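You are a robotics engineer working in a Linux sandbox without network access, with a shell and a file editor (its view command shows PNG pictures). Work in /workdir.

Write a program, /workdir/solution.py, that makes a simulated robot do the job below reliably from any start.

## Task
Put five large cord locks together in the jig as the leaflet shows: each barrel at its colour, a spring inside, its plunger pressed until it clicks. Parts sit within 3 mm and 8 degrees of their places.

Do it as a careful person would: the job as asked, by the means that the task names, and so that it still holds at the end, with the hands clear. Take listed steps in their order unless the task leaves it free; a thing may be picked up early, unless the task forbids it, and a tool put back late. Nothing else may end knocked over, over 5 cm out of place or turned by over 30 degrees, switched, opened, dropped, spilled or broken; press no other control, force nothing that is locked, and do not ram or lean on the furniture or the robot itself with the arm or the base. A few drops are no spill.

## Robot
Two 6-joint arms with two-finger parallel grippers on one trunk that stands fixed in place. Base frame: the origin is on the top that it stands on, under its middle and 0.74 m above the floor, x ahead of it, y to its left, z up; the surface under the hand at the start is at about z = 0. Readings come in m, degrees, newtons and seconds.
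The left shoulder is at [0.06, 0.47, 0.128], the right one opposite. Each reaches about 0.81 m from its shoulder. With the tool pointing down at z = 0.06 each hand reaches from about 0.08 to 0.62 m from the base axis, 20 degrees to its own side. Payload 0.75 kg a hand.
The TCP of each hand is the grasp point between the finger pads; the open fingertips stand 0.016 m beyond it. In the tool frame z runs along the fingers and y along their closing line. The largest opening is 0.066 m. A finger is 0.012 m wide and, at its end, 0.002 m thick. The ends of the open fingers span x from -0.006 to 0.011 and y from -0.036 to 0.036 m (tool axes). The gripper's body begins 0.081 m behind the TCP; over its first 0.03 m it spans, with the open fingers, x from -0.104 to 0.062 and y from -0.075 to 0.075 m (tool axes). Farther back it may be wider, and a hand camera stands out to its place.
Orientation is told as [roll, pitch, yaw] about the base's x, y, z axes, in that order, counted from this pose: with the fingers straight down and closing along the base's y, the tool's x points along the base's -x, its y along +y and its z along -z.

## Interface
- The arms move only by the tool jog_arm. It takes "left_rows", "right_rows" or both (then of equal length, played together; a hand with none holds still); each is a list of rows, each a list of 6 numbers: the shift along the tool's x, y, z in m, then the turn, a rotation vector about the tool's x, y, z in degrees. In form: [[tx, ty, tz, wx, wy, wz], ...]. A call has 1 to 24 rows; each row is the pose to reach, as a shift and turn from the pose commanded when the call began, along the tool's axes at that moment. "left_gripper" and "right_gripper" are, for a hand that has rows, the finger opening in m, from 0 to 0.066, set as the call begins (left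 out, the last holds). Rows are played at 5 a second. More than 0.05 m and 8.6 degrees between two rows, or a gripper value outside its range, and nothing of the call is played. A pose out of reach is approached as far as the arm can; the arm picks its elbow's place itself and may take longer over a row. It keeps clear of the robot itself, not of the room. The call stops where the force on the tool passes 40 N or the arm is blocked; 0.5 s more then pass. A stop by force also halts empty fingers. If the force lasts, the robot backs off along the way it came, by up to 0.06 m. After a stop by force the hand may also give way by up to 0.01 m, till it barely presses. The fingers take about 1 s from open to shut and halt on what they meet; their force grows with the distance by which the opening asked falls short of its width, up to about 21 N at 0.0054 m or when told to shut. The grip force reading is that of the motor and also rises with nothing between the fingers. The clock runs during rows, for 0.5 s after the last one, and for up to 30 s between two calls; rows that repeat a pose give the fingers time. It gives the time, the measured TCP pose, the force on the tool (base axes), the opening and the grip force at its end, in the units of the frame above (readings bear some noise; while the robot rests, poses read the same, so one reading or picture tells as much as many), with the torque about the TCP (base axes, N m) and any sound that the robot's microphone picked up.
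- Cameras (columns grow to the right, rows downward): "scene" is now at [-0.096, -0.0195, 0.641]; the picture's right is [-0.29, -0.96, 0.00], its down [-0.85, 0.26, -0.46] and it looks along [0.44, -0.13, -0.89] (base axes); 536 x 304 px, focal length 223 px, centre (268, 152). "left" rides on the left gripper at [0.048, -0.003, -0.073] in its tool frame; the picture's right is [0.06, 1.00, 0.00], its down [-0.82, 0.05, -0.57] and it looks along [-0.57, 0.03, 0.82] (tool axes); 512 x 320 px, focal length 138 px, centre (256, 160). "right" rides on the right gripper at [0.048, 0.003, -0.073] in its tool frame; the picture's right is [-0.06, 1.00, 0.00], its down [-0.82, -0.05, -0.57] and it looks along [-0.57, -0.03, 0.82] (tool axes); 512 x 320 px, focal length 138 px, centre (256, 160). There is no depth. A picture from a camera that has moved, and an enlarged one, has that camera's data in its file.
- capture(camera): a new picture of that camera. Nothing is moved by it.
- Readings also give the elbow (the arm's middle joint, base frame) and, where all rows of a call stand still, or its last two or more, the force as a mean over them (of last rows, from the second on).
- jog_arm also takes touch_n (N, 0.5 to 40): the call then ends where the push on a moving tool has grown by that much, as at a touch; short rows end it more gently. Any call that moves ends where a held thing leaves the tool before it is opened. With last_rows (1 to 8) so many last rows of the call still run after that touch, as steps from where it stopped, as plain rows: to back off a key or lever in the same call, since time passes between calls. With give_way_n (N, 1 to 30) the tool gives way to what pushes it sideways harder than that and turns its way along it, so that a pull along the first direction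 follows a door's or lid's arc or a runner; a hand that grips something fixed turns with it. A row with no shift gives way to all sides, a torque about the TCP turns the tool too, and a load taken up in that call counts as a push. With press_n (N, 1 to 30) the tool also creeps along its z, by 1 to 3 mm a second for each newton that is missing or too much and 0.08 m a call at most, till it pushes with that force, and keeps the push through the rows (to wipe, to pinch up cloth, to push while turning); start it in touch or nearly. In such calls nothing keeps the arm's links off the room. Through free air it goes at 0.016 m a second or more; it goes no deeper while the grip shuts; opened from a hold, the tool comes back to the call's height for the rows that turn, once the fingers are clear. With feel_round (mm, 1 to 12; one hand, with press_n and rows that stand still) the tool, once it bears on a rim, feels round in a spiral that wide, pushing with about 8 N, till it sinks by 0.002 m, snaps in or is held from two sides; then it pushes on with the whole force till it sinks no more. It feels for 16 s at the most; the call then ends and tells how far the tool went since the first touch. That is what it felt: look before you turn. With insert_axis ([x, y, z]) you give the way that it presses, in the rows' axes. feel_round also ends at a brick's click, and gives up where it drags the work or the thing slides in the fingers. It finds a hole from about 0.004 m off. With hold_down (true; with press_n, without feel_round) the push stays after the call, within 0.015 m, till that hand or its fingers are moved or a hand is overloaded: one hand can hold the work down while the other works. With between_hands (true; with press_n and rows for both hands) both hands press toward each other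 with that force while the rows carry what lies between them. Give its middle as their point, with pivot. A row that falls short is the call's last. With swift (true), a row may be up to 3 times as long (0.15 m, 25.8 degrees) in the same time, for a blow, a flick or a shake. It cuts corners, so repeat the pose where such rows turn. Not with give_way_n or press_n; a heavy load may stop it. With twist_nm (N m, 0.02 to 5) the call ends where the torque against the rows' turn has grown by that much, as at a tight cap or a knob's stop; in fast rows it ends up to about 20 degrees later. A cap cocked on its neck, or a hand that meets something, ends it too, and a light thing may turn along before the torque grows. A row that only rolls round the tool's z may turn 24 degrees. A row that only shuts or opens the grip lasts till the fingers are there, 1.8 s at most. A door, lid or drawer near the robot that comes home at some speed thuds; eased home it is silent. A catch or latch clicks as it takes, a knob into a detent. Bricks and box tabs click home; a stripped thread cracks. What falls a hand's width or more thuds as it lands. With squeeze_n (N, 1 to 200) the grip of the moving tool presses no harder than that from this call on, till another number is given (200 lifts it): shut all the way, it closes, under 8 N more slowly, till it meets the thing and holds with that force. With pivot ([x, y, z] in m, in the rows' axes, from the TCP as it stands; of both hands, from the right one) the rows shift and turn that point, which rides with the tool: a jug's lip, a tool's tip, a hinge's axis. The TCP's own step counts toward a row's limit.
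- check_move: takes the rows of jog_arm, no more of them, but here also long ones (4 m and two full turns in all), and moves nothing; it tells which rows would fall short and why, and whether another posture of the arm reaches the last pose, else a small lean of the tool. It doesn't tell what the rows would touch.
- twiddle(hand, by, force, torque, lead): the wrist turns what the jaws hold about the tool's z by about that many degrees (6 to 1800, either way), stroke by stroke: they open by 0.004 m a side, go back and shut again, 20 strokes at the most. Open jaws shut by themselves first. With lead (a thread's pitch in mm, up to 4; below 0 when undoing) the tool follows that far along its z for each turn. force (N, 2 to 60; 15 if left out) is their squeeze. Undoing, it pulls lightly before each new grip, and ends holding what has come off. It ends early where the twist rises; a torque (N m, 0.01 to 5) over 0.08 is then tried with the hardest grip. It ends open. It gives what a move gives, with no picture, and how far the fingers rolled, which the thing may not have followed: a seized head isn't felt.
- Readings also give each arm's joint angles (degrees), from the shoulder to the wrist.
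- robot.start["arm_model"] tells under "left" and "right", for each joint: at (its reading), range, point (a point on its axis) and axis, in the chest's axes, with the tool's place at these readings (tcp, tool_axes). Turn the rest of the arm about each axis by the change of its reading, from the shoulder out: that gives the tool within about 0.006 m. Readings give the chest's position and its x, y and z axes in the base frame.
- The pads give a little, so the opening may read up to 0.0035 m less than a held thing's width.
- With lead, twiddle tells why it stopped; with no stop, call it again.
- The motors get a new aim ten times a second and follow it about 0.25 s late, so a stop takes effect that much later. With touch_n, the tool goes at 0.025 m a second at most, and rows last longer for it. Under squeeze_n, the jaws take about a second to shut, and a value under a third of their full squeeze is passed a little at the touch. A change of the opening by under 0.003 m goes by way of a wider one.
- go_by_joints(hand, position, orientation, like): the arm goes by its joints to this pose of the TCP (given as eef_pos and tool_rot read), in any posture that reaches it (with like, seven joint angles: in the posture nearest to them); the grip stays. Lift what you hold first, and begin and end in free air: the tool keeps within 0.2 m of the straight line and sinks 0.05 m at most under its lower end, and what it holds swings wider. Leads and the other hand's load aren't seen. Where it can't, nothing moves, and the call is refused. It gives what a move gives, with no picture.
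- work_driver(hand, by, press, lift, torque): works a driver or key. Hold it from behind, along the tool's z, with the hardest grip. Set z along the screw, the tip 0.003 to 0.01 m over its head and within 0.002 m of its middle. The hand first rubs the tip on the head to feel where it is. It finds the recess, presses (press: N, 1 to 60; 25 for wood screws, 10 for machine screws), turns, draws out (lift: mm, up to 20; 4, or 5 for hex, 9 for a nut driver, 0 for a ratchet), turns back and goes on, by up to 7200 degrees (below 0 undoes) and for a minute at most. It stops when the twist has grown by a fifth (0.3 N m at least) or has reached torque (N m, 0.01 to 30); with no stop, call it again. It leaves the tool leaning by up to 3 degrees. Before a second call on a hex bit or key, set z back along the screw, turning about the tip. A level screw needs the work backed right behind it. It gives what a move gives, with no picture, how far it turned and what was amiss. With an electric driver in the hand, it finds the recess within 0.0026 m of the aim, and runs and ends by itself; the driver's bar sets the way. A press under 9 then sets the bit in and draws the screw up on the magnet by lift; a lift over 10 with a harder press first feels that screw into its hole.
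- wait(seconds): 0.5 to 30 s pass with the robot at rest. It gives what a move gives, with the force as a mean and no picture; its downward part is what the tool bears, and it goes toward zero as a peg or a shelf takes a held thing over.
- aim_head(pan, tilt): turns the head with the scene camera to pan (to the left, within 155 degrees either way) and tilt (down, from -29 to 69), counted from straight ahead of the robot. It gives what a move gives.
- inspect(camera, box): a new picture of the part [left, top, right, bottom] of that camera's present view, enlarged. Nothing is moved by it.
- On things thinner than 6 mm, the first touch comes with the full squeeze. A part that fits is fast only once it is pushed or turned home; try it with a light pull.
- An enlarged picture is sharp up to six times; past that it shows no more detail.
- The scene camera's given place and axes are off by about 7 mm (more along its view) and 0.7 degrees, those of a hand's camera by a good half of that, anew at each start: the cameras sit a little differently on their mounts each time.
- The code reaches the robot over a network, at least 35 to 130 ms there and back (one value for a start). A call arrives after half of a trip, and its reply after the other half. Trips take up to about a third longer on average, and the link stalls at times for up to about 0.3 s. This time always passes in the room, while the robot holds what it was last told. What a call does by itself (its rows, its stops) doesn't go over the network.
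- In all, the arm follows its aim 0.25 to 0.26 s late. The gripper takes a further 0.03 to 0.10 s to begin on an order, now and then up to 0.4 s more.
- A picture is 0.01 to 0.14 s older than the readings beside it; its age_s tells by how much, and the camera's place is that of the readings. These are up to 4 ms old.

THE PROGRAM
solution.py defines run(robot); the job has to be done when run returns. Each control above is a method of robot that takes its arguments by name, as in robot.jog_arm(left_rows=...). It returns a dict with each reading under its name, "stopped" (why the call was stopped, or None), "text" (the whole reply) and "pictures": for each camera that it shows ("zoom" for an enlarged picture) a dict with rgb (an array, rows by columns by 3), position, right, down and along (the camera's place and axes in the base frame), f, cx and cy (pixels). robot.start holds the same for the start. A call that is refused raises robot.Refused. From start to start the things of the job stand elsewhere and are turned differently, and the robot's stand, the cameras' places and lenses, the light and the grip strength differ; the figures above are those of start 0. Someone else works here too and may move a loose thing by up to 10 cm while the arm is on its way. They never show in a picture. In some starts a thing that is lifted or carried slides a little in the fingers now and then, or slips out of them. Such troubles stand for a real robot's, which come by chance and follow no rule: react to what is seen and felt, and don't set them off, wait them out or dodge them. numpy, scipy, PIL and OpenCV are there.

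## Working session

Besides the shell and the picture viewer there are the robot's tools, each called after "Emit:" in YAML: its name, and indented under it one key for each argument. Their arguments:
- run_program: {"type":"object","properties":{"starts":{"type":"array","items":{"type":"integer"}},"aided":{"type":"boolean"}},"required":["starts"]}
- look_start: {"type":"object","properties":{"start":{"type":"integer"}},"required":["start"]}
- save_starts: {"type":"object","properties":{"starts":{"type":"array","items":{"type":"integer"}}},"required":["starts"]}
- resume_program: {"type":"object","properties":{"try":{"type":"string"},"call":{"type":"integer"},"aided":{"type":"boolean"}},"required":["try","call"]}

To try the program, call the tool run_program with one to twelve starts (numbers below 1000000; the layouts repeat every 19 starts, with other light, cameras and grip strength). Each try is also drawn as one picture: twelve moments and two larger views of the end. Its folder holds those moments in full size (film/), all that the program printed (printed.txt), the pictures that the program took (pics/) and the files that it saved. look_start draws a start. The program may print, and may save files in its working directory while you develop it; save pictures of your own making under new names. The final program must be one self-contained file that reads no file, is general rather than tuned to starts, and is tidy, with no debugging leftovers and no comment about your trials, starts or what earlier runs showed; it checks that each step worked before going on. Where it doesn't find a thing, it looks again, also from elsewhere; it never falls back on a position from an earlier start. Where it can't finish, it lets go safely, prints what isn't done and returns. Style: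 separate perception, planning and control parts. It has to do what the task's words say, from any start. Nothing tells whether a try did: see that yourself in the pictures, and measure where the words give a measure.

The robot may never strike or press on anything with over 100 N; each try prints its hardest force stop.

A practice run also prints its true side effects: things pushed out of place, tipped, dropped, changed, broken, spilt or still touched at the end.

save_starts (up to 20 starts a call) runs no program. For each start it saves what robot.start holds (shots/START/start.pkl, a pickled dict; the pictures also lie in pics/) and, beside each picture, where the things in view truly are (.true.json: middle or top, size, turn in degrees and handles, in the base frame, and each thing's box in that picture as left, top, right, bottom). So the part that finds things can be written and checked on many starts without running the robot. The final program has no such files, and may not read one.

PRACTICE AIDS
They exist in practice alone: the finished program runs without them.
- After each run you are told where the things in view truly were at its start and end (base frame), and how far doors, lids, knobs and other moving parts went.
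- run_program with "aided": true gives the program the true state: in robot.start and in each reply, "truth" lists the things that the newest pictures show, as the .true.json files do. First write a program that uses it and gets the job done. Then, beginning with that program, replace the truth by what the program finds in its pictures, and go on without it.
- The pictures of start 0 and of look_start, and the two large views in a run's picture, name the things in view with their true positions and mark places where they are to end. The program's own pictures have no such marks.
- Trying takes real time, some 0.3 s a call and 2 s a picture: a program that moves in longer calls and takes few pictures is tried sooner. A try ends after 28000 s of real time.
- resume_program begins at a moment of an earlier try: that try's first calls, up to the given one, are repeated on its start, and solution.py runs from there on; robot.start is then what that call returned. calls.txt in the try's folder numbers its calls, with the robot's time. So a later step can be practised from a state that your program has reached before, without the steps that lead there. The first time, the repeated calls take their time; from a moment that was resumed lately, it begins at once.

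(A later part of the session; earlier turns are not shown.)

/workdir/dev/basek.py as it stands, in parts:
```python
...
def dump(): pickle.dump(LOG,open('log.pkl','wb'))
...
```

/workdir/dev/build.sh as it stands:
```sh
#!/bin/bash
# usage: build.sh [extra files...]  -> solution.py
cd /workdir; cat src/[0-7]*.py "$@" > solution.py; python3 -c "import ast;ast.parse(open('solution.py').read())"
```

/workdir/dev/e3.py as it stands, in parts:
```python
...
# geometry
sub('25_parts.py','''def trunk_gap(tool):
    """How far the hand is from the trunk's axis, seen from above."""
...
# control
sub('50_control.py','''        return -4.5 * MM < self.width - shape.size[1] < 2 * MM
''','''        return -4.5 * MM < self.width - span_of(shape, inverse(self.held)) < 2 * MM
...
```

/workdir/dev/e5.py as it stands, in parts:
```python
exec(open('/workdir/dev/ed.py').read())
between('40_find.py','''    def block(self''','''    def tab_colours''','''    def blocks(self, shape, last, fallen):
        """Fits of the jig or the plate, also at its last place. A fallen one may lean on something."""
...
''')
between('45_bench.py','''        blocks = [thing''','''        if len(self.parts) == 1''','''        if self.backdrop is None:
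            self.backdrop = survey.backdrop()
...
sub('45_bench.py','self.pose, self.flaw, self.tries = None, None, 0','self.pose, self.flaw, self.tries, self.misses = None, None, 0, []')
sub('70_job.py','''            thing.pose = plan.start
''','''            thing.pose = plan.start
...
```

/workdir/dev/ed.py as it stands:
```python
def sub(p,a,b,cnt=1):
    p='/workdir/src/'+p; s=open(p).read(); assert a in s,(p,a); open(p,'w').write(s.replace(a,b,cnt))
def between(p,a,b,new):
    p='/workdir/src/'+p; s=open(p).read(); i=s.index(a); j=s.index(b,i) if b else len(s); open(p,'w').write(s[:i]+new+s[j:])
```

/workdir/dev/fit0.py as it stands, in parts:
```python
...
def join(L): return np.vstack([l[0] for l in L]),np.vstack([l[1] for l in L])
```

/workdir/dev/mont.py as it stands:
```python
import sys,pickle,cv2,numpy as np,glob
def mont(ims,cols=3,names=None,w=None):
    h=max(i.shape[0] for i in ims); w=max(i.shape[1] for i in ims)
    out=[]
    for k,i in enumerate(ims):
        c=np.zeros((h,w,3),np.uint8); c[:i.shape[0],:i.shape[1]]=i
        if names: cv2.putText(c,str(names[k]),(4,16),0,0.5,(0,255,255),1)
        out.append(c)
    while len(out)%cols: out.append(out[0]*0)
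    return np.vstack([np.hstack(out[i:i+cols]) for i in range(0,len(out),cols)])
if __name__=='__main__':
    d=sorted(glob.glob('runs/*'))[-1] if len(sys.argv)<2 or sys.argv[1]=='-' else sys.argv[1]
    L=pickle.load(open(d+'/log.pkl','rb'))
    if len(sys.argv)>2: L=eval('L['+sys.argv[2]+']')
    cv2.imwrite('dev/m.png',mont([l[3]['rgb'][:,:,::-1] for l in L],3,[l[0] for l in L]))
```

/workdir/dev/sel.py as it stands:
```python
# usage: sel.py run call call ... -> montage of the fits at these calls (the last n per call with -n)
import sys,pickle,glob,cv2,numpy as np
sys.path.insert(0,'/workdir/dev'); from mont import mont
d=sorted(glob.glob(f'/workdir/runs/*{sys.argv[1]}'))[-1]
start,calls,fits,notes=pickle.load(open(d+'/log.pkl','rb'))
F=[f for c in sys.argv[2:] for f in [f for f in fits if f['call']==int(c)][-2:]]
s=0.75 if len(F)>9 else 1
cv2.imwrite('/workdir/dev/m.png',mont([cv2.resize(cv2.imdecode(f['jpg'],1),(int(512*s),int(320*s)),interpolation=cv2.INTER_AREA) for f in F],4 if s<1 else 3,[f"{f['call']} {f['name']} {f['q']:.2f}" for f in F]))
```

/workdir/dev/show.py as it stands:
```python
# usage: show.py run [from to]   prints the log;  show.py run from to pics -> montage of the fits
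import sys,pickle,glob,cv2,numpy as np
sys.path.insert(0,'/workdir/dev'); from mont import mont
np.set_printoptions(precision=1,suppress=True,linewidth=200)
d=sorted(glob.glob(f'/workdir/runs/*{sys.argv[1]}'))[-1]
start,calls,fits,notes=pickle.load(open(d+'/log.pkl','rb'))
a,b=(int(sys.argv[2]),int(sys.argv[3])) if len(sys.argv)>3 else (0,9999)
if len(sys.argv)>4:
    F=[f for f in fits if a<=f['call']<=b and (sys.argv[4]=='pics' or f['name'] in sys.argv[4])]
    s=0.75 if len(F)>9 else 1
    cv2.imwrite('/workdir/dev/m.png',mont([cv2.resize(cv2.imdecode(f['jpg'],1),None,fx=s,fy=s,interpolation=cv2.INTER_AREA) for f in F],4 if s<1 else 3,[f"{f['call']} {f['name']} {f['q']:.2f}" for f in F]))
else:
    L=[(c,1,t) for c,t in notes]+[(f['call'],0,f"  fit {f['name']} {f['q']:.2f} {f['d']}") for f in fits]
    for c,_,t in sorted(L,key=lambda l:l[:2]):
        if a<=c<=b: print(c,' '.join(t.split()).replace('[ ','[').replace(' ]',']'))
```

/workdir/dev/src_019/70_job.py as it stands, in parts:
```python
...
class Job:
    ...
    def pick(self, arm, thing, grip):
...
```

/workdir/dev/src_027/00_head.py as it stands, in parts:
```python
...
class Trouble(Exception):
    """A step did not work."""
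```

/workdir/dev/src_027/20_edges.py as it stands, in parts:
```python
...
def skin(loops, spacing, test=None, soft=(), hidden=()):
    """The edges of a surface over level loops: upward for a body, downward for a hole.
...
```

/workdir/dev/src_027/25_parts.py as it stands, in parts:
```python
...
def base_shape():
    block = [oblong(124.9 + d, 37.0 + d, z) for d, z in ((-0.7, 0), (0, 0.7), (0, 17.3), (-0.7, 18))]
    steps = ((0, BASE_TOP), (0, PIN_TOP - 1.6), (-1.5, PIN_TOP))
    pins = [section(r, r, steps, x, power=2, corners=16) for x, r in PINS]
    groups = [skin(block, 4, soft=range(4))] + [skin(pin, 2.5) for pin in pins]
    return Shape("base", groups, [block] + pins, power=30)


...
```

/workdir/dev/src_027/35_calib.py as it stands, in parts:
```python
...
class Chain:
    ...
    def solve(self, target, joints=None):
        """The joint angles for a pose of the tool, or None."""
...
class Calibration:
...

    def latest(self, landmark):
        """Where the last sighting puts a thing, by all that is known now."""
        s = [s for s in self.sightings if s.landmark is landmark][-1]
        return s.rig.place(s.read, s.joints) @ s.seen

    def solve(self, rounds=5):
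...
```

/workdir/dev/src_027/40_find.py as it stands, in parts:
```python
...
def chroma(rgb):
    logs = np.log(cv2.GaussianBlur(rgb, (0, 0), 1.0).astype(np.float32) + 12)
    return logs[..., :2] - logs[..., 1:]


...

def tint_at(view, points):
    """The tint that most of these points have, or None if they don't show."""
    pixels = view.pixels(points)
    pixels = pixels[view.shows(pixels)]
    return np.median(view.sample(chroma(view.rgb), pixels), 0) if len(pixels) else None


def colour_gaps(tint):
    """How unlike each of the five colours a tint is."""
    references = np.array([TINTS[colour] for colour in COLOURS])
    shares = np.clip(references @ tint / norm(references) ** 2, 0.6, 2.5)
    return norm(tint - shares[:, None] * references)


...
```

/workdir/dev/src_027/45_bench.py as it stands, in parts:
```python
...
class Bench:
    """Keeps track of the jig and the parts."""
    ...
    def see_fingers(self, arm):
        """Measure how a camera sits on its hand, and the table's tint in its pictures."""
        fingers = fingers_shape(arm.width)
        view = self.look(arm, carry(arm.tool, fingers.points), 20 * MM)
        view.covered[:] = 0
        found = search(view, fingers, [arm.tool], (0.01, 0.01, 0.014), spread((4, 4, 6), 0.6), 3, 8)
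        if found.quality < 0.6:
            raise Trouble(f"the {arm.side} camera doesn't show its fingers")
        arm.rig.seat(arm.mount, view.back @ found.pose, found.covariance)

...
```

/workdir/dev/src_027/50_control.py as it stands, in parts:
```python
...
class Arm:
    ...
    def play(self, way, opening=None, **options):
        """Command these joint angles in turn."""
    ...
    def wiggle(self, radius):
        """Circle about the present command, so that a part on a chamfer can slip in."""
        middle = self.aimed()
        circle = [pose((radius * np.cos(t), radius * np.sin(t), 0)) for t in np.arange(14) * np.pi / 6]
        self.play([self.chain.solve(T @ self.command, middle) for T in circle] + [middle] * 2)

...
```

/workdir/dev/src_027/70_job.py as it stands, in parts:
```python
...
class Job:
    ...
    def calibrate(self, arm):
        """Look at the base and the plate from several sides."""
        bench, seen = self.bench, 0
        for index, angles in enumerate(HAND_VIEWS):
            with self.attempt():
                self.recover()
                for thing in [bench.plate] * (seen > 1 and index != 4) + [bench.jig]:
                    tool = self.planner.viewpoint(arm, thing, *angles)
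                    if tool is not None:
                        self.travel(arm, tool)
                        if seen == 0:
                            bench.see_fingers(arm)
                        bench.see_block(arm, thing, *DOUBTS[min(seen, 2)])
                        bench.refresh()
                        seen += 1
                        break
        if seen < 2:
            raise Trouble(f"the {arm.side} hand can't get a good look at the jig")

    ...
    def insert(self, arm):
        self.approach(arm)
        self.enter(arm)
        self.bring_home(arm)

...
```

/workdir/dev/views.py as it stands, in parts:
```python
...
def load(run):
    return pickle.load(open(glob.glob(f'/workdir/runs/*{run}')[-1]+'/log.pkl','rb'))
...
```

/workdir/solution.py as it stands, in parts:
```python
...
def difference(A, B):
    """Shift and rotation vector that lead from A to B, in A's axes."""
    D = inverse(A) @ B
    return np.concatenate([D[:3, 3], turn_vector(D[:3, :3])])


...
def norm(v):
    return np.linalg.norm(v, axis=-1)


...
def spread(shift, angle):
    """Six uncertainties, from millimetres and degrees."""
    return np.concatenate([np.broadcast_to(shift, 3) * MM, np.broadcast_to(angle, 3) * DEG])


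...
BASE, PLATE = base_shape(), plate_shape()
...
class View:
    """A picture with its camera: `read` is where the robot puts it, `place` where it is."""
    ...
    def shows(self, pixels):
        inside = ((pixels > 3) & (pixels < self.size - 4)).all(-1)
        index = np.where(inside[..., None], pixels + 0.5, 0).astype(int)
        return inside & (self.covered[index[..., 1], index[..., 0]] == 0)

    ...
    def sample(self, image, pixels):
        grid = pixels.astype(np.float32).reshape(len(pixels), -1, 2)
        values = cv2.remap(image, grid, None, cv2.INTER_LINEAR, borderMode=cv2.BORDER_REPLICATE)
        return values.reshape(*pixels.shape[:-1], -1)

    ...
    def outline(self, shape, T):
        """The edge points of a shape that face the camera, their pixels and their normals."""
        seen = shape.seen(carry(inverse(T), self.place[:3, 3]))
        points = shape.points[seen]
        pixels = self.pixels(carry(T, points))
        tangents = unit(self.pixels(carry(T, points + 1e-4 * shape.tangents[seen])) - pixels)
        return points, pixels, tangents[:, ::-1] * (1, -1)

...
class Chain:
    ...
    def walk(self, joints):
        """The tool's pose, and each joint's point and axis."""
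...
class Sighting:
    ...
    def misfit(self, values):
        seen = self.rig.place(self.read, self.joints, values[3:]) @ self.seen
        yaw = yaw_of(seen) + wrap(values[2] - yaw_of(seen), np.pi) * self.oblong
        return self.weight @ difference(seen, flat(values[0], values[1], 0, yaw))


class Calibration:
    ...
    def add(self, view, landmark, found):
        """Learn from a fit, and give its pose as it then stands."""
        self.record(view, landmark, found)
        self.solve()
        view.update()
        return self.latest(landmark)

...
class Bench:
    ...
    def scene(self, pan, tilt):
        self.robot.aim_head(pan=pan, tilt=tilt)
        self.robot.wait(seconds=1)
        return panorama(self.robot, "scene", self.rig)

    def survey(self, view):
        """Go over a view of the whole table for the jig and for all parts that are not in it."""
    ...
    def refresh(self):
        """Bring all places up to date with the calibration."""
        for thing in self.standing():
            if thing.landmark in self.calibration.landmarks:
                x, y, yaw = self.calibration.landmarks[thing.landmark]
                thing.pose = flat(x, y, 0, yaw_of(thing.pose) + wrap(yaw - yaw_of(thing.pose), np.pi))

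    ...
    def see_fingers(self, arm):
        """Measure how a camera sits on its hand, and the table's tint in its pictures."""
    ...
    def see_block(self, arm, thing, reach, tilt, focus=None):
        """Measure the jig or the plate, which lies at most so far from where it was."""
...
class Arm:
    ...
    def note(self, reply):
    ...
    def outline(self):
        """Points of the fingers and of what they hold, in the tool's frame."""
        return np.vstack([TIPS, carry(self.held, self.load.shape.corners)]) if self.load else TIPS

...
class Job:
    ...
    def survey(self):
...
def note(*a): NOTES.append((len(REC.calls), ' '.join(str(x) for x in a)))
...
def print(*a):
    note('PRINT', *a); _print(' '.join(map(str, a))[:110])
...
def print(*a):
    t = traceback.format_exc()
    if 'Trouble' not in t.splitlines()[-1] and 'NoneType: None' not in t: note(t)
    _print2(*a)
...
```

```bash
cd /workdir; python3 dev/sel.py 027_start118 36 38 110 112 114 137
```

```text
(no output)
```

View /workdir/dev/m.png

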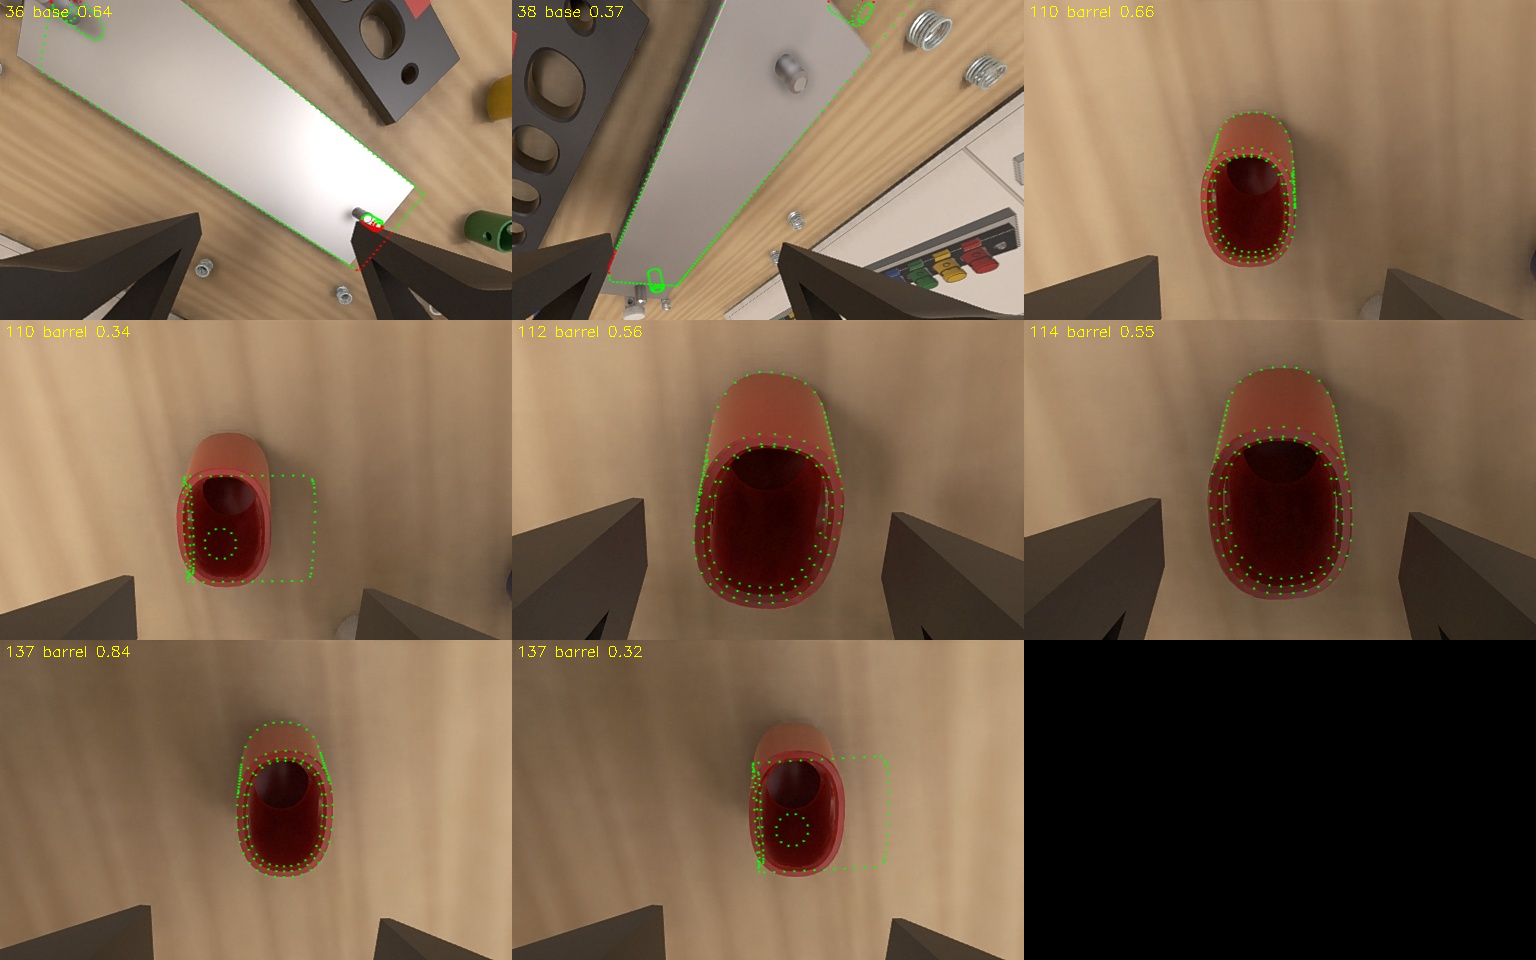

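```bash
cd /workdir; cat > dev/pick.py <<'E'
# usage: pick.py run:call ... -> montage of the last fit at each
import sys,pickle,glob,cv2,numpy as np
sys.path.insert(0,'/workdir/dev'); from mont import mont
ims,labs,L=[],[],{}
for a in sys.argv[1:]:
    r,c=a.split(':'); d=sorted(glob.glob(f'/workdir/runs/*{r}'))[-1]
    if d not in L: L[d]=pickle.load(open(d+'/log.pkl','rb'))[2]
    f=[f for f in L[d] if f['call']==int(c)][-1]; s=0.75 if len(sys.argv)>10 else 1
    ims.append(cv2.resize(cv2.imdecode(f['jpg'],1),(int(512*s),int(320*s)),interpolation=cv2.INTER_AREA)); labs.append(f"{a} {f['q']:.2f}")
cv2.imwrite('/workdir/dev/m.png',mont(ims,4 if len(ims)>9 else 3,labs))
E
python3 dev/pick.py 027_start107:46 027_start107:48 027_start107:50 027_start107:53 026_start80:38 021_start42:38 022_start66:52 027_start116:47 023_start13:46; for r in 027_start107 027_start116; do python3 dev/show.py $r 20 62 | grep fit; done
```

```text
26 fit fingers 0.98 [-0.4 -0.7 7.1 0.2 -0. 0.5]
27 fit base 0.86 [9. 11.6 -0.9 2.6 1.7 -2.5]
29 fit base 0.81 [-0.4 -1.7 -1.7 -0.2 0. -0.3]
31 fit nest plate 0.69 [1.1 6. 1.3 0.9 0.2 0.2]
34 fit nest plate 0.65 [1. -0.2 1. -1. -0.3 -0.]
38 fit base 0.87 [-0.6 -0.4 -1. 0. 0.1 0.]
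41 fit nest plate 0.70 [0.4 0.6 -0.5 -0.3 -0.3 0.2]
45 fit fingers 0.93 [3.7 3.8 -3.9 -0.5 0.3 0.3]
46 fit base 0.58 [-12.7 9.6 -0.8 0.4 2.9 0.3]
48 fit base 0.53 [10.7 6.4 13. -1.3 -1. -3.5]
50 fit base 0.65 [-9.8 8.5 -6.8 -1.9 1.6 0.9]
53 fit base 0.51 [2. -0.5 1.9 -0. 0.3 0.4]
56 fit base 0.62 [0.7 -1.6 -0.6 -0.1 -0. 0.]
58 fit nest plate 0.73 [-1.1 2. 0.1 -0.1 -0.2 -0.5]
62 fit base 0.79 [0.5 0. -0.8 0.1 0.1 -0.1]
26 fit fingers 0.96 [4.4 0.3 0.4 0.3 0.1 -0.1]
27 fit base 0.69 [-15.4 3.1 -1.5 -0.1 1.8 1.4]
29 fit base 0.70 [0.2 -1.4 -2.2 -0.7 0.5 -0.1]
31 fit nest plate 0.63 [0.8 0.1 -1.2 0. 0.5 0.3]
34 fit nest plate 0.67 [-0.1 -0.6 -1.5 0.4 -0.2 0.]
37 fit base 0.91 [0. -0.4 -2.6 -0.1 0.6 -0.1]
40 fit nest plate 0.56 [1.2 1.9 -0.8 -0.5 -0.1 0.4]
44 fit fingers 0.95 [0.9 6.5 1.7 -0.6 0.4 -0.1]
45 fit base 0.72 [5.8 1. -3.2 -0.9 -2.2 2.1]
47 fit base 0.44 [6.1 4.2 -1. -0.8 2.9 0.3]
49 fit nest plate 0.69 [-7.7 3.1 3. 1.4 -0.8 -0.8]
51 fit nest plate 0.66 [-0.6 -2.3 -1.7 -0.5 0.3 0.3]
54 fit base 0.78 [-2.9 -0.3 0.2 0.6 -0. 0.1]
56 fit nest plate 0.71 [1.8 -0.4 -0.1 0.2 -0.9 -0.3]
60 fit base 0.66 [0.7 0.1 0.6 0.2 0.1 -0.]
62 fit nest plate 0.63 [0.1 0.3 -0.6 -0. 0.4 0.1]
```

View /workdir/dev/m.png

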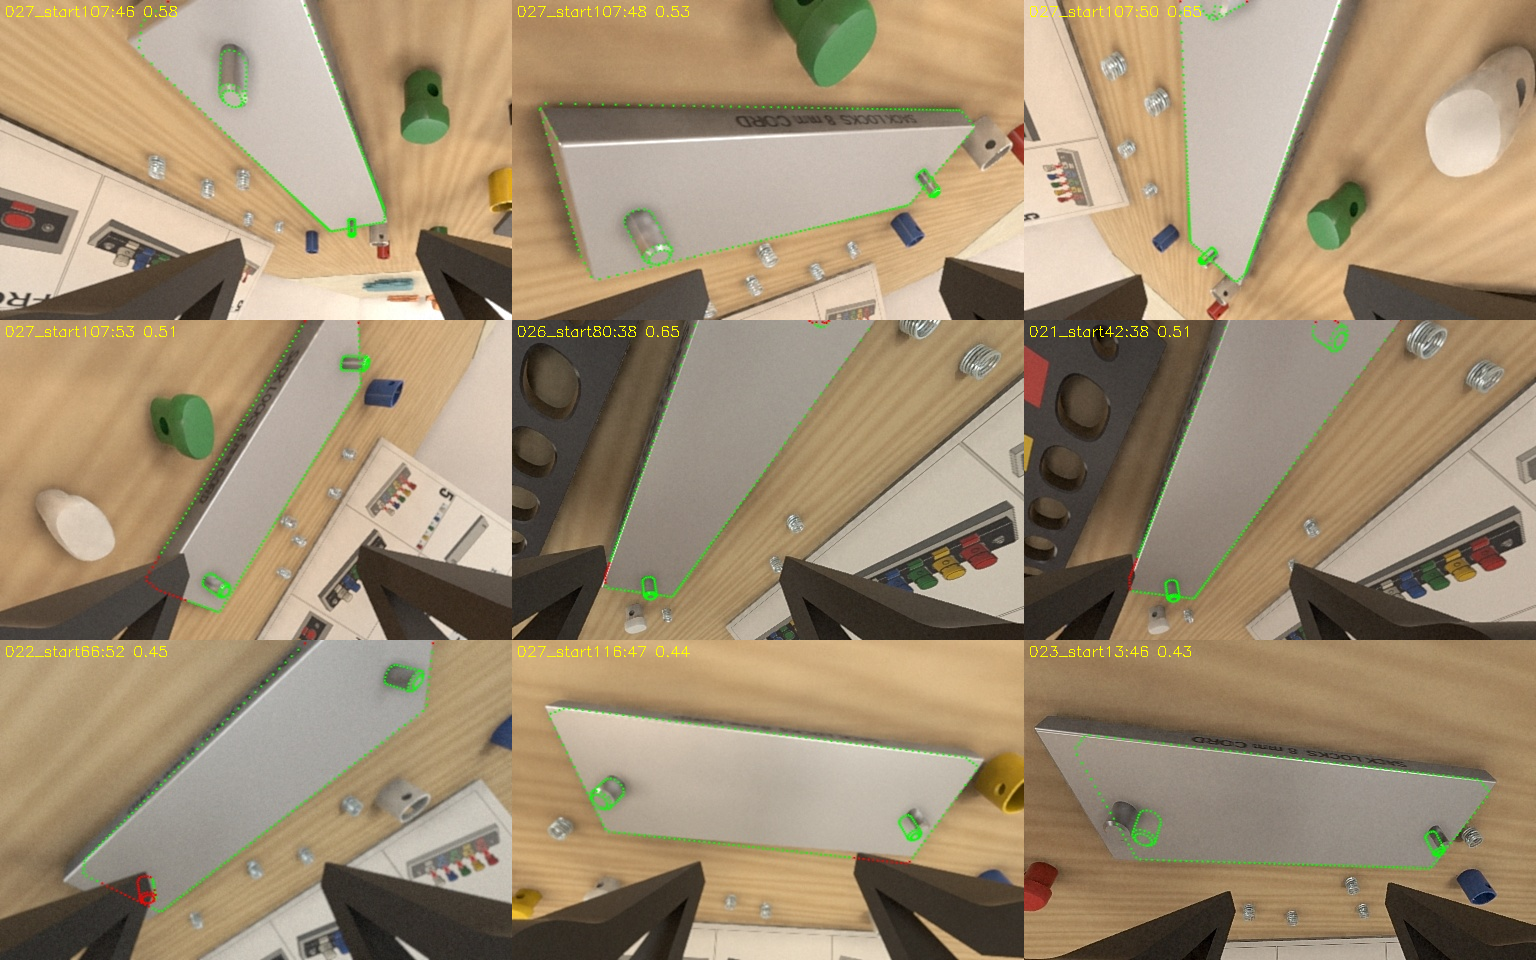

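```bash
cd /workdir; dev/build.sh; cp solution.py dev/sol_a.py; cat > dev/t28.py <<'E'
# replays survey + calibration from the logs with a variant of the code; then predicts later sightings
import sys,pickle,glob,collections,numpy as np,cv2,importlib
sys.path.insert(0,'/workdir/dev')
S=importlib.import_module(sys.argv[1]); from multiprocessing import Pool
np.set_printoptions(precision=1,suppress=True,linewidth=200)
def dec(r):
    r=dict(r); r['pictures']={k:{**p,'rgb':cv2.imdecode(p['rgb'],1)} for k,p in r.get('pictures',{}).items()}; return r
class Stub:
    class Refused(Exception): pass
    def __init__(s,start,calls): s.start,s.calls,s.i=start,calls,0
    def inspect(s,**k):
        while s.calls[s.i][0]!='inspect': s.i+=1
        s.i+=1; return dec(s.calls[s.i-1][2])
    def aim_head(s,**k): pass
    def wait(s,**k): pass
def one(d):
    start,c,F,n=pickle.load(open(d+'/log.pkl','rb'))
    R=Stub(start,c); job=S.Job(R); b=job.bench; arms={a.side:a for a in job.arms}
    b.survey(b.scene(0,60))
    end=min(call for call,t in n if t.startswith('PLAN')); out=[]
    last=[]
    _s=S.search
    def search(view,shape,starts,*a,**k):
        f=_s(view,shape,starts,*a,**k); last[:]=[f.quality,S.difference(starts[0],f.pose)/S.spread(1,1)]; return f
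    S.search=search
    resurvey=[call for call,t in n if t.startswith('PRINT Again') and call<end]
    for f in F:
        if f['call']>end+4: break
        if resurvey and f['call']>resurvey[0]: break
        if f['name'] not in('fingers','base','nest plate'): continue
        arm=arms[c[f['call']-1][1]['camera']]
        arm.note([r for nme,k,r in c[:f['call']] if nme=='jog_arm'][-1]); R.i=f['call']-1
        try:
            if f['name']=='fingers': b.see_fingers(arm); continue
            b.see_block(arm,b.jig if f['name']=='base' else b.plate,f['reach'][0],f['slack'][3]/S.DEG); b.refresh(); ok=''
        except S.Trouble: ok='X'
        out.append((f['call'],f['name'][:4],last[0],np.linalg.norm(last[1][:3]),ok))
    S.search=_s
    cal=b.calibration
    chi=[np.linalg.norm(s.misfit(np.r_[cal.landmarks[s.landmark],s.rig.flaws])) for s in cal.sightings if s.rig.chain]
    return d[5:],out,np.array(chi)
ds=sum([sorted(glob.glob('runs/'+p+'*')) for p in sys.argv[2:]],[])
with Pool(2) as P: res=P.map(one,ds)
pickle.dump(res,open(f'dev/{sys.argv[1]}.pkl','wb'))
for d,out,chi in res:
    print(d,'maxchi %.1f'%chi.max(),'rms %.1f'%np.sqrt((chi**2).mean()),' '.join(f'{q:.2f}/{dd:.0f}{ok}' for c,nm,q,dd,ok in out if nm=='base'))
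allchi=np.concatenate([r[2] for r in res]); print('chi percentiles',np.percentile(allchi,[50,75,90,95,99]))
E
export OMP_NUM_THREADS=1; time python3 dev/t28.py sol_a 027 022 023_start13 026_start80 021_start42
```

```text
multiprocessing.pool.RemoteTraceback: 
"""
Traceback (most recent call last):
  File "/workdir/dev/t28.py", line 20, in one
    end=min(call for call,t in n if t.startswith('PLAN')); out=[]
ValueError: min() iterable argument is empty
"""

The above exception was the direct cause of the following exception:

Traceback (most recent call last):
  File "/workdir/dev/t28.py", line 43, in <module>
    with Pool(2) as P: res=P.map(one,ds)
                           ~~~~~^^^^^^^^
ValueError: min() iterable argument is empty

real	4m41.574s
user	8m43.597s
sys	0m22.936s
```

```bash
cd /workdir; python3 - <<'E'
s=open('dev/t28.py').read()
s=s.replace("end=min(call for call,t in n if t.startswith('PLAN')); out=[]","end=min([call for call,t in n if t.startswith('PLAN')]+[999]); out=[]")
s=s.replace("def dec(r):","S.Bench.place_parts=lambda *a:None\ndef dec(r):")
s=s.replace("res=P.map(one,ds)","res=P.map(one,ds,1)")
open('dev/t28.py','w').write(s)
s=open('dev/sol_a.py').read()
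open('dev/sol_b.py','w').write(s.replace("skin(block, 4, soft=range(4))","skin(block, 4, soft=(0, 1, 3))"))
E
export OMP_NUM_THREADS=1; time python3 dev/t28.py sol_a 027 022_start6 023_start13 026_start80 021_start42
```

```text
027_start107 maxchi 19.9 rms 7.0 0.86/15 0.81/2 0.87/1 0.58/16 0.52/18 0.65/15 0.51/3 0.62/2 0.79/1
027_start108 maxchi 3.0 rms 1.4 0.89/12 0.72/3 0.92/2 0.72/4 0.54/4 0.77/1
027_start109 maxchi 1.8 rms 1.0 0.84/25 0.78/1 0.93/1 0.79/7 0.62/1 0.77/1 0.61/1 0.80/1
027_start110 maxchi 1.5 rms 1.0 0.87/4 0.77/1 0.91/1 0.84/19 0.65/1 0.80/0 0.82/1
027_start111 maxchi 2.5 rms 1.7 0.70/10 0.71/5 0.86/3 0.51/2 0.81/10 0.67/3 0.80/1 0.77/1
027_start112 maxchi 2.9 rms 1.4 0.88/13 0.75/1 0.95/3 0.81/10 0.67/4 0.83/2 0.80/1
027_start113 maxchi 3.3 rms 2.0 0.78/13 0.77/2 0.89/2 0.88/15 0.67/2 0.79/1 0.77/2
027_start114 maxchi 2.2 rms 1.2 0.73/11 0.70/2 0.86/1 0.60/2 0.82/6 0.69/2 0.79/1 0.78/1 0.77/1
027_start115 maxchi 2.1 rms 1.4 0.78/11 0.79/3 0.87/2 0.72/1 0.75/10 0.63/2 0.70/1 0.72/1
027_start116 maxchi 12.1 rms 3.7 0.69/16 0.70/3 0.91/3 0.72/7 0.44/7 0.78/3 0.66/1
027_start117 maxchi 3.4 rms 1.5 0.88/9 0.75/1 0.94/1 0.80/6 0.56/5 0.82/1 0.80/1 0.81/1
027_start118 maxchi 18.7 rms 9.1 0.75/9 0.74/1 0.64/18 0.37/12X
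022_start60 maxchi 4.0 rms 1.5 0.87/12 0.80/2 0.95/1 0.74/3 0.61/3 0.76/0 0.81/1 0.82/1
022_start61 maxchi 2.4 rms 1.4 0.80/9 0.79/2 0.88/1 0.63/2 0.86/8 0.73/3 0.80/0 0.85/1Traceback (most recent call last):
  File "/workdir/dev/t28.py", line 47, in <module>
    print(d,'maxchi %.1f'%chi.max(),'rms %.1f'%np.sqrt((chi**2).mean()),' '.join(f'{q:.2f}/{dd:.0f}{ok}' for c,nm,q,dd,ok in out if nm=='base'))
                          ~~~~~~~^^
    return umr_maximum(a, axis, None, out, keepdims, initial, where)
ValueError: zero-size array to reduction operation maximum which has no identity

real	2m34.656s
user	4m33.245s
sys	0m24.766s
```

```bash
cd /workdir; export OMP_NUM_THREADS=1; time python3 dev/t28.py sol_b 027 022_start6 023_start13 026_start80 021_start42
```

```text
027_start107 maxchi 2.2 rms 1.4 0.86/17 0.81/3 0.87/1 0.64/8 0.58/1 0.63/2 0.56/1 0.66/1 0.79/1
027_start108 maxchi 2.8 rms 1.4 0.89/11 0.72/4 0.92/2 0.74/4 0.62/4 0.77/1
027_start109 maxchi 1.7 rms 1.1 0.84/26 0.78/1 0.93/1 0.79/7 0.67/1 0.77/1 0.64/1 0.80/1
027_start110 maxchi 1.6 rms 1.0 0.86/3 0.77/1 0.91/1 0.84/20 0.71/1 0.80/0 0.82/1
027_start111 maxchi 2.5 rms 1.7 0.71/10 0.71/4 0.86/3 0.58/2 0.81/10 0.71/3 0.80/1 0.77/1
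027_start112 maxchi 2.5 rms 1.3 0.88/13 0.75/1 0.95/3 0.81/9 0.71/4 0.86/1 0.80/1
027_start113 maxchi 3.3 rms 2.0 0.81/10 0.77/2 0.89/2 0.88/15 0.72/2 0.79/1 0.77/2
027_start114 maxchi 1.9 rms 1.2 0.73/10 0.75/2 0.86/1 0.66/2 0.82/6 0.72/2 0.79/2 0.78/1 0.77/1
027_start115 maxchi 2.2 rms 1.4 0.78/10 0.79/3 0.87/2 0.69/1 0.77/9 0.64/2 0.70/1 0.72/1
027_start116 maxchi 2.7 rms 1.5 0.72/16 0.70/3 0.91/3 0.72/7 0.60/1 0.79/1 0.66/1
027_start117 maxchi 3.4 rms 1.5 0.88/11 0.75/1 0.94/1 0.80/6 0.63/5 0.82/1 0.80/1 0.81/1
027_start118 maxchi 26.8 rms 11.4 0.75/5 0.74/1 0.64/19 0.43/11
022_start60 maxchi 5.1 rms 1.8 0.87/12 0.80/2 0.95/1 0.74/3 0.67/4 0.77/0 0.81/1 0.82/1
022_start61 maxchi 2.3 rms 1.5 0.80/5 0.79/2 0.88/1 0.67/1 0.86/8 0.75/3 0.80/0 0.85/1
Traceback (most recent call last):
  File "/workdir/dev/t28.py", line 47, in <module>
    print(d,'maxchi %.1f'%chi.max(),'rms %.1f'%np.sqrt((chi**2).mean()),' '.join(f'{q:.2f}/{dd:.0f}{ok}' for c,nm,q,dd,ok in out if nm=='base'))
                          ~~~~~~~^^
    return umr_maximum(a, axis, None, out, keepdims, initial, where)
ValueError: zero-size array to reduction operation maximum which has no identity

real	2m21.762s
user	4m13.135s
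sys	0m19.309s
```

```bash
cd /workdir; python3 - <<'E'
import pickle,numpy as np
for v in 'ab':
    res=pickle.load(open(f'dev/sol_{v}.pkl','rb'))
    for d,out,chi in res[14:]:
        if len(chi): print(v,d,'maxchi %.1f'%chi.max(),' '.join(f'{q:.2f}/{dd:.0f}{ok}' for c,nm,q,dd,ok in out if nm=='base'))
        else: print(v,d,'empty',out)
exec(open('dev/ed.py').read())
sub('25_parts.py',"skin(block, 4, soft=range(4))","skin(block, 4, soft=(0, 1, 3))")
sub('35_calib.py',"""    def latest(self, landmark):""","""    def vet(self):
        \"\"\"Drop the last sighting if it is at odds with the earlier ones of the same thing.\"\"\"
        landmark = self.sightings[-1].landmark
        if any(norm(s.misfit(np.r_[self.landmarks[landmark], s.rig.flaws])) > 8
               for s in self.sightings if s.landmark is landmark):
            self.sightings.pop()
            self.solve(15)
            raise Trouble("two looks at the same thing don't agree")

    def latest(self, landmark):""")
sub('70_job.py',"""                        bench.refresh()
                        seen += 1""","""                        bench.calibration.vet()
                        bench.refresh()
                        seen += 1""")
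E
cat runs/022_start62/printed.txt | head
```

```text
a 022_start62 empty []
a 022_start63 maxchi 3.4 0.77/12 0.71/3 0.88/1 0.54/3 0.83/5 0.69/2 0.81/1 0.78/2
a 022_start64 maxchi 8.5 0.77/13 0.69/2 0.84/2 0.46/1 0.68/11 0.55/7 0.77/11 0.57/2 0.61/2 0.79/1
a 022_start65 maxchi 1.8 0.74/19 0.70/3 0.89/2 0.84/5 0.64/2 0.79/1 0.86/1
a 022_start66 maxchi 15.7 0.83/11 0.78/2 0.90/2 0.68/6 0.49/1 0.71/2 0.45/13 0.63/1 0.73/1
a 022_start67 maxchi 3.1 0.87/3 0.77/2 0.89/2 0.85/13 0.68/2 0.88/1 0.85/1 0.84/0
a 022_start68 maxchi 4.4 0.79/22 0.73/3 0.91/1 0.78/13 0.64/6 0.79/1
a 023_start13 maxchi 6.2 0.87/10 0.77/3 0.92/1 0.80/3 0.53/8 0.81/1
a 026_start80 maxchi 16.0 0.76/4 0.73/2 0.85/1 0.64/17 0.77/8 0.46/5 0.74/3 0.75/1
a 021_start42 maxchi 17.0 0.76/11 0.76/3 0.86/1 0.51/16 0.82/7 0.60/0 0.80/1 0.83/2
b 022_start62 empty []
b 022_start63 maxchi 2.4 0.77/12 0.71/3 0.88/1 0.59/3 0.83/6 0.73/2 0.81/1 0.79/2
b 022_start64 maxchi 2.0 0.78/14 0.69/2 0.84/2 0.54/2 0.76/7 0.63/1 0.77/1 0.63/1 0.72/1 0.79/1
b 022_start65 maxchi 1.8 0.74/19 0.70/3 0.89/2 0.84/5 0.67/2 0.79/1 0.86/1
b 022_start66 maxchi 1.9 0.83/12 0.78/2 0.90/2 0.68/7 0.56/1 0.74/1 0.54/1 0.63/1 0.73/1
b 022_start67 maxchi 3.0 0.86/3 0.77/2 0.89/2 0.85/13 0.72/2 0.88/1 0.84/1 0.84/0
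b 022_start68 maxchi 1.5 0.79/22 0.73/3 0.91/1 0.73/11 0.69/1 0.79/1
b 023_start13 maxchi 6.3 0.87/10 0.76/3 0.92/1 0.77/3 0.63/8 0.81/1
b 026_start80 maxchi 2.0 0.76/4 0.73/2 0.85/1 0.58/1 0.77/6 0.60/1 0.75/1 0.75/0
b 021_start42 maxchi 3.8 0.76/11 0.76/3 0.86/1 0.56/2 0.82/5 0.67/1 0.80/1 0.83/2
Not done: nest plate, the five locks.
patches])
                                 ~~~~~~~~~~~~~~~~~~~~~~~~~~^~~~~~~~~~~
TypeError: unsupported operan
```

```bash
cd /workdir; dev/build.sh; cp solution.py dev/sol_c.py; cat > dev/t29.py <<'E'
# refit logged base/jig fits with the present model and show them
import sys,pickle,glob,numpy as np,cv2
sys.path.insert(0,'/workdir'); sys.path.insert(0,'/workdir/dev')
from solution import *
from mont import mont
class Fixed:
    def __init__(s,p): s.p=p
    def place(s,*a): return s.p
ims=[];labs=[]
for a in sys.argv[1:]:
    d,call=a.split(':'); call=int(call)
    s,c,F,n=pickle.load(open('runs/'+d+'/log.pkl','rb'))
    f=[f for f in F if f['call']==call][-1]
    p=dict(c[call-1][2]['pictures']['zoom']); p['rgb']=cv2.imdecode(p['rgb'],1)
    v=View(p,Fixed(f['place'])); v.covered=cv2.imdecode(f['covered'],0)
    g=search(v,BASE,f['starts'],f['reach'],f['slack'],4,8)
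    im=v.rgb[:,:,::-1].copy(); _,px,_=v.outline(BASE,g.pose)
    for u,k in zip(px,v.shows(px)): cv2.circle(im,tuple(np.round(u).astype(int)),1,(0,255,0) if k else (0,0,255),-1)
    ims.append(im); labs.append(f'{a} {g.quality:.2f}')
cv2.imwrite('dev/m.png',mont(ims,3,labs))
E
python3 dev/t29.py 023_start13:46 027_start116:47 027_start117:47 027_start108:46 027_start118:36 027_start118:38
```

```text
(no output)
```

View /workdir/dev/m.png

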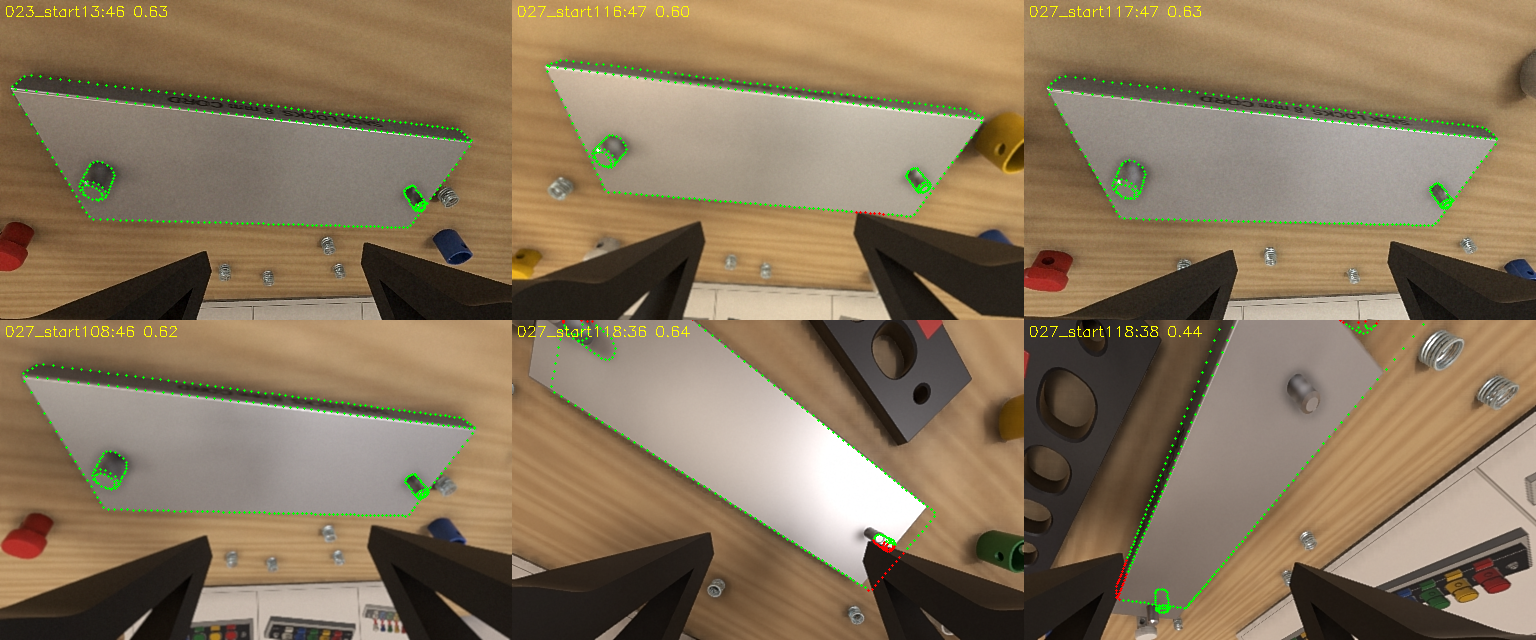

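```bash
cd /workdir; python3 - <<'E'
exec(open('dev/ed.py').read())
between('40_find.py','def tint_at(view, points):','def colour_gaps',
'''def tint_at(view, points):
    """The tint that most of these points have."""
    pixels = view.pixels(points)
    pixels = pixels[view.shows(pixels)]
    if not len(pixels):
        raise Trouble("the picture doesn't show enough to tell the colours")
    return np.median(view.sample(chroma(view.rgb), pixels), 0)


''')
sub('50_control.py',"""        self.play([self.chain.solve(T @ self.command, middle) for T in circle] + [middle] * 2)""",
"""        way = [self.chain.solve(T @ self.command, middle) for T in circle]
        self.play([joints for joints in way if joints is not None] + [middle] * 2)""")
sub('45_bench.py','"""Measure how a camera sits on its hand, and the table\'s tint in its pictures."""','"""Measure how a camera sits on its hand."""')
E
dev/build.sh; awk 'length>105{print FILENAME": "FNR": "length}' src/*.py; python3 - <<'E'
import ast,re,collections
s=open('/workdir/solution.py').read(); t=ast.parse(s)
names=set()
for n in ast.walk(t):
    if isinstance(n,(ast.FunctionDef,ast.ClassDef)): names.add(n.name)
    if isinstance(n,ast.Name) and isinstance(n.ctx,ast.Store): names.add(n.id)
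    if isinstance(n,ast.Attribute) and isinstance(n.ctx,ast.Store): names.add(n.attr)
    if isinstance(n,ast.arg): names.add(n.arg)
loads=collections.Counter()
for n in ast.walk(t):
    if isinstance(n,ast.Name) and isinstance(n.ctx,ast.Load): loads[n.id]+=1
    if isinstance(n,ast.Attribute) and isinstance(n.ctx,ast.Load): loads[n.attr]+=1
print([n for n in names if not loads[n]])
for f in ast.walk(t):
    if isinstance(f,ast.FunctionDef):
        used={n.id for n in ast.walk(f) if isinstance(n,ast.Name) and isinstance(n.ctx,ast.Load)}
        st={n.id for n in ast.walk(f) if isinstance(n,ast.Name) and isinstance(n.ctx,ast.Store)}|{a.arg for a in f.args.args}
        u=st-used-{'_','self'}
        if u: print(f.name,u)
print(re.findall(r'.*\n\n\n\n+.*',s)[:5], len(s.splitlines()))
E
python3 -m pyflakes solution.py 2>&1 | head -3; python3 -m pycodestyle --version 2>&1 | head -1
```

```text
src/45_bench.py: 95: 111
src/45_bench.py: 265: 108
src/50_control.py: 57: 107
src/50_control.py: 130: 109
src/60_plan.py: 65: 112
src/60_plan.py: 192: 115
src/60_plan.py: 198: 108
src/70_job.py: 53: 108
src/70_job.py: 113: 109
src/70_job.py: 131: 108
src/70_job.py: 219: 109
src/70_job.py: 229: 106
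src/70_job.py: 328: 108
['_', '__str__', '__getattr__', '__init__']
[] 2060
python3.13: No module named pyflakes
python3.13: No module named pycodestyle
```

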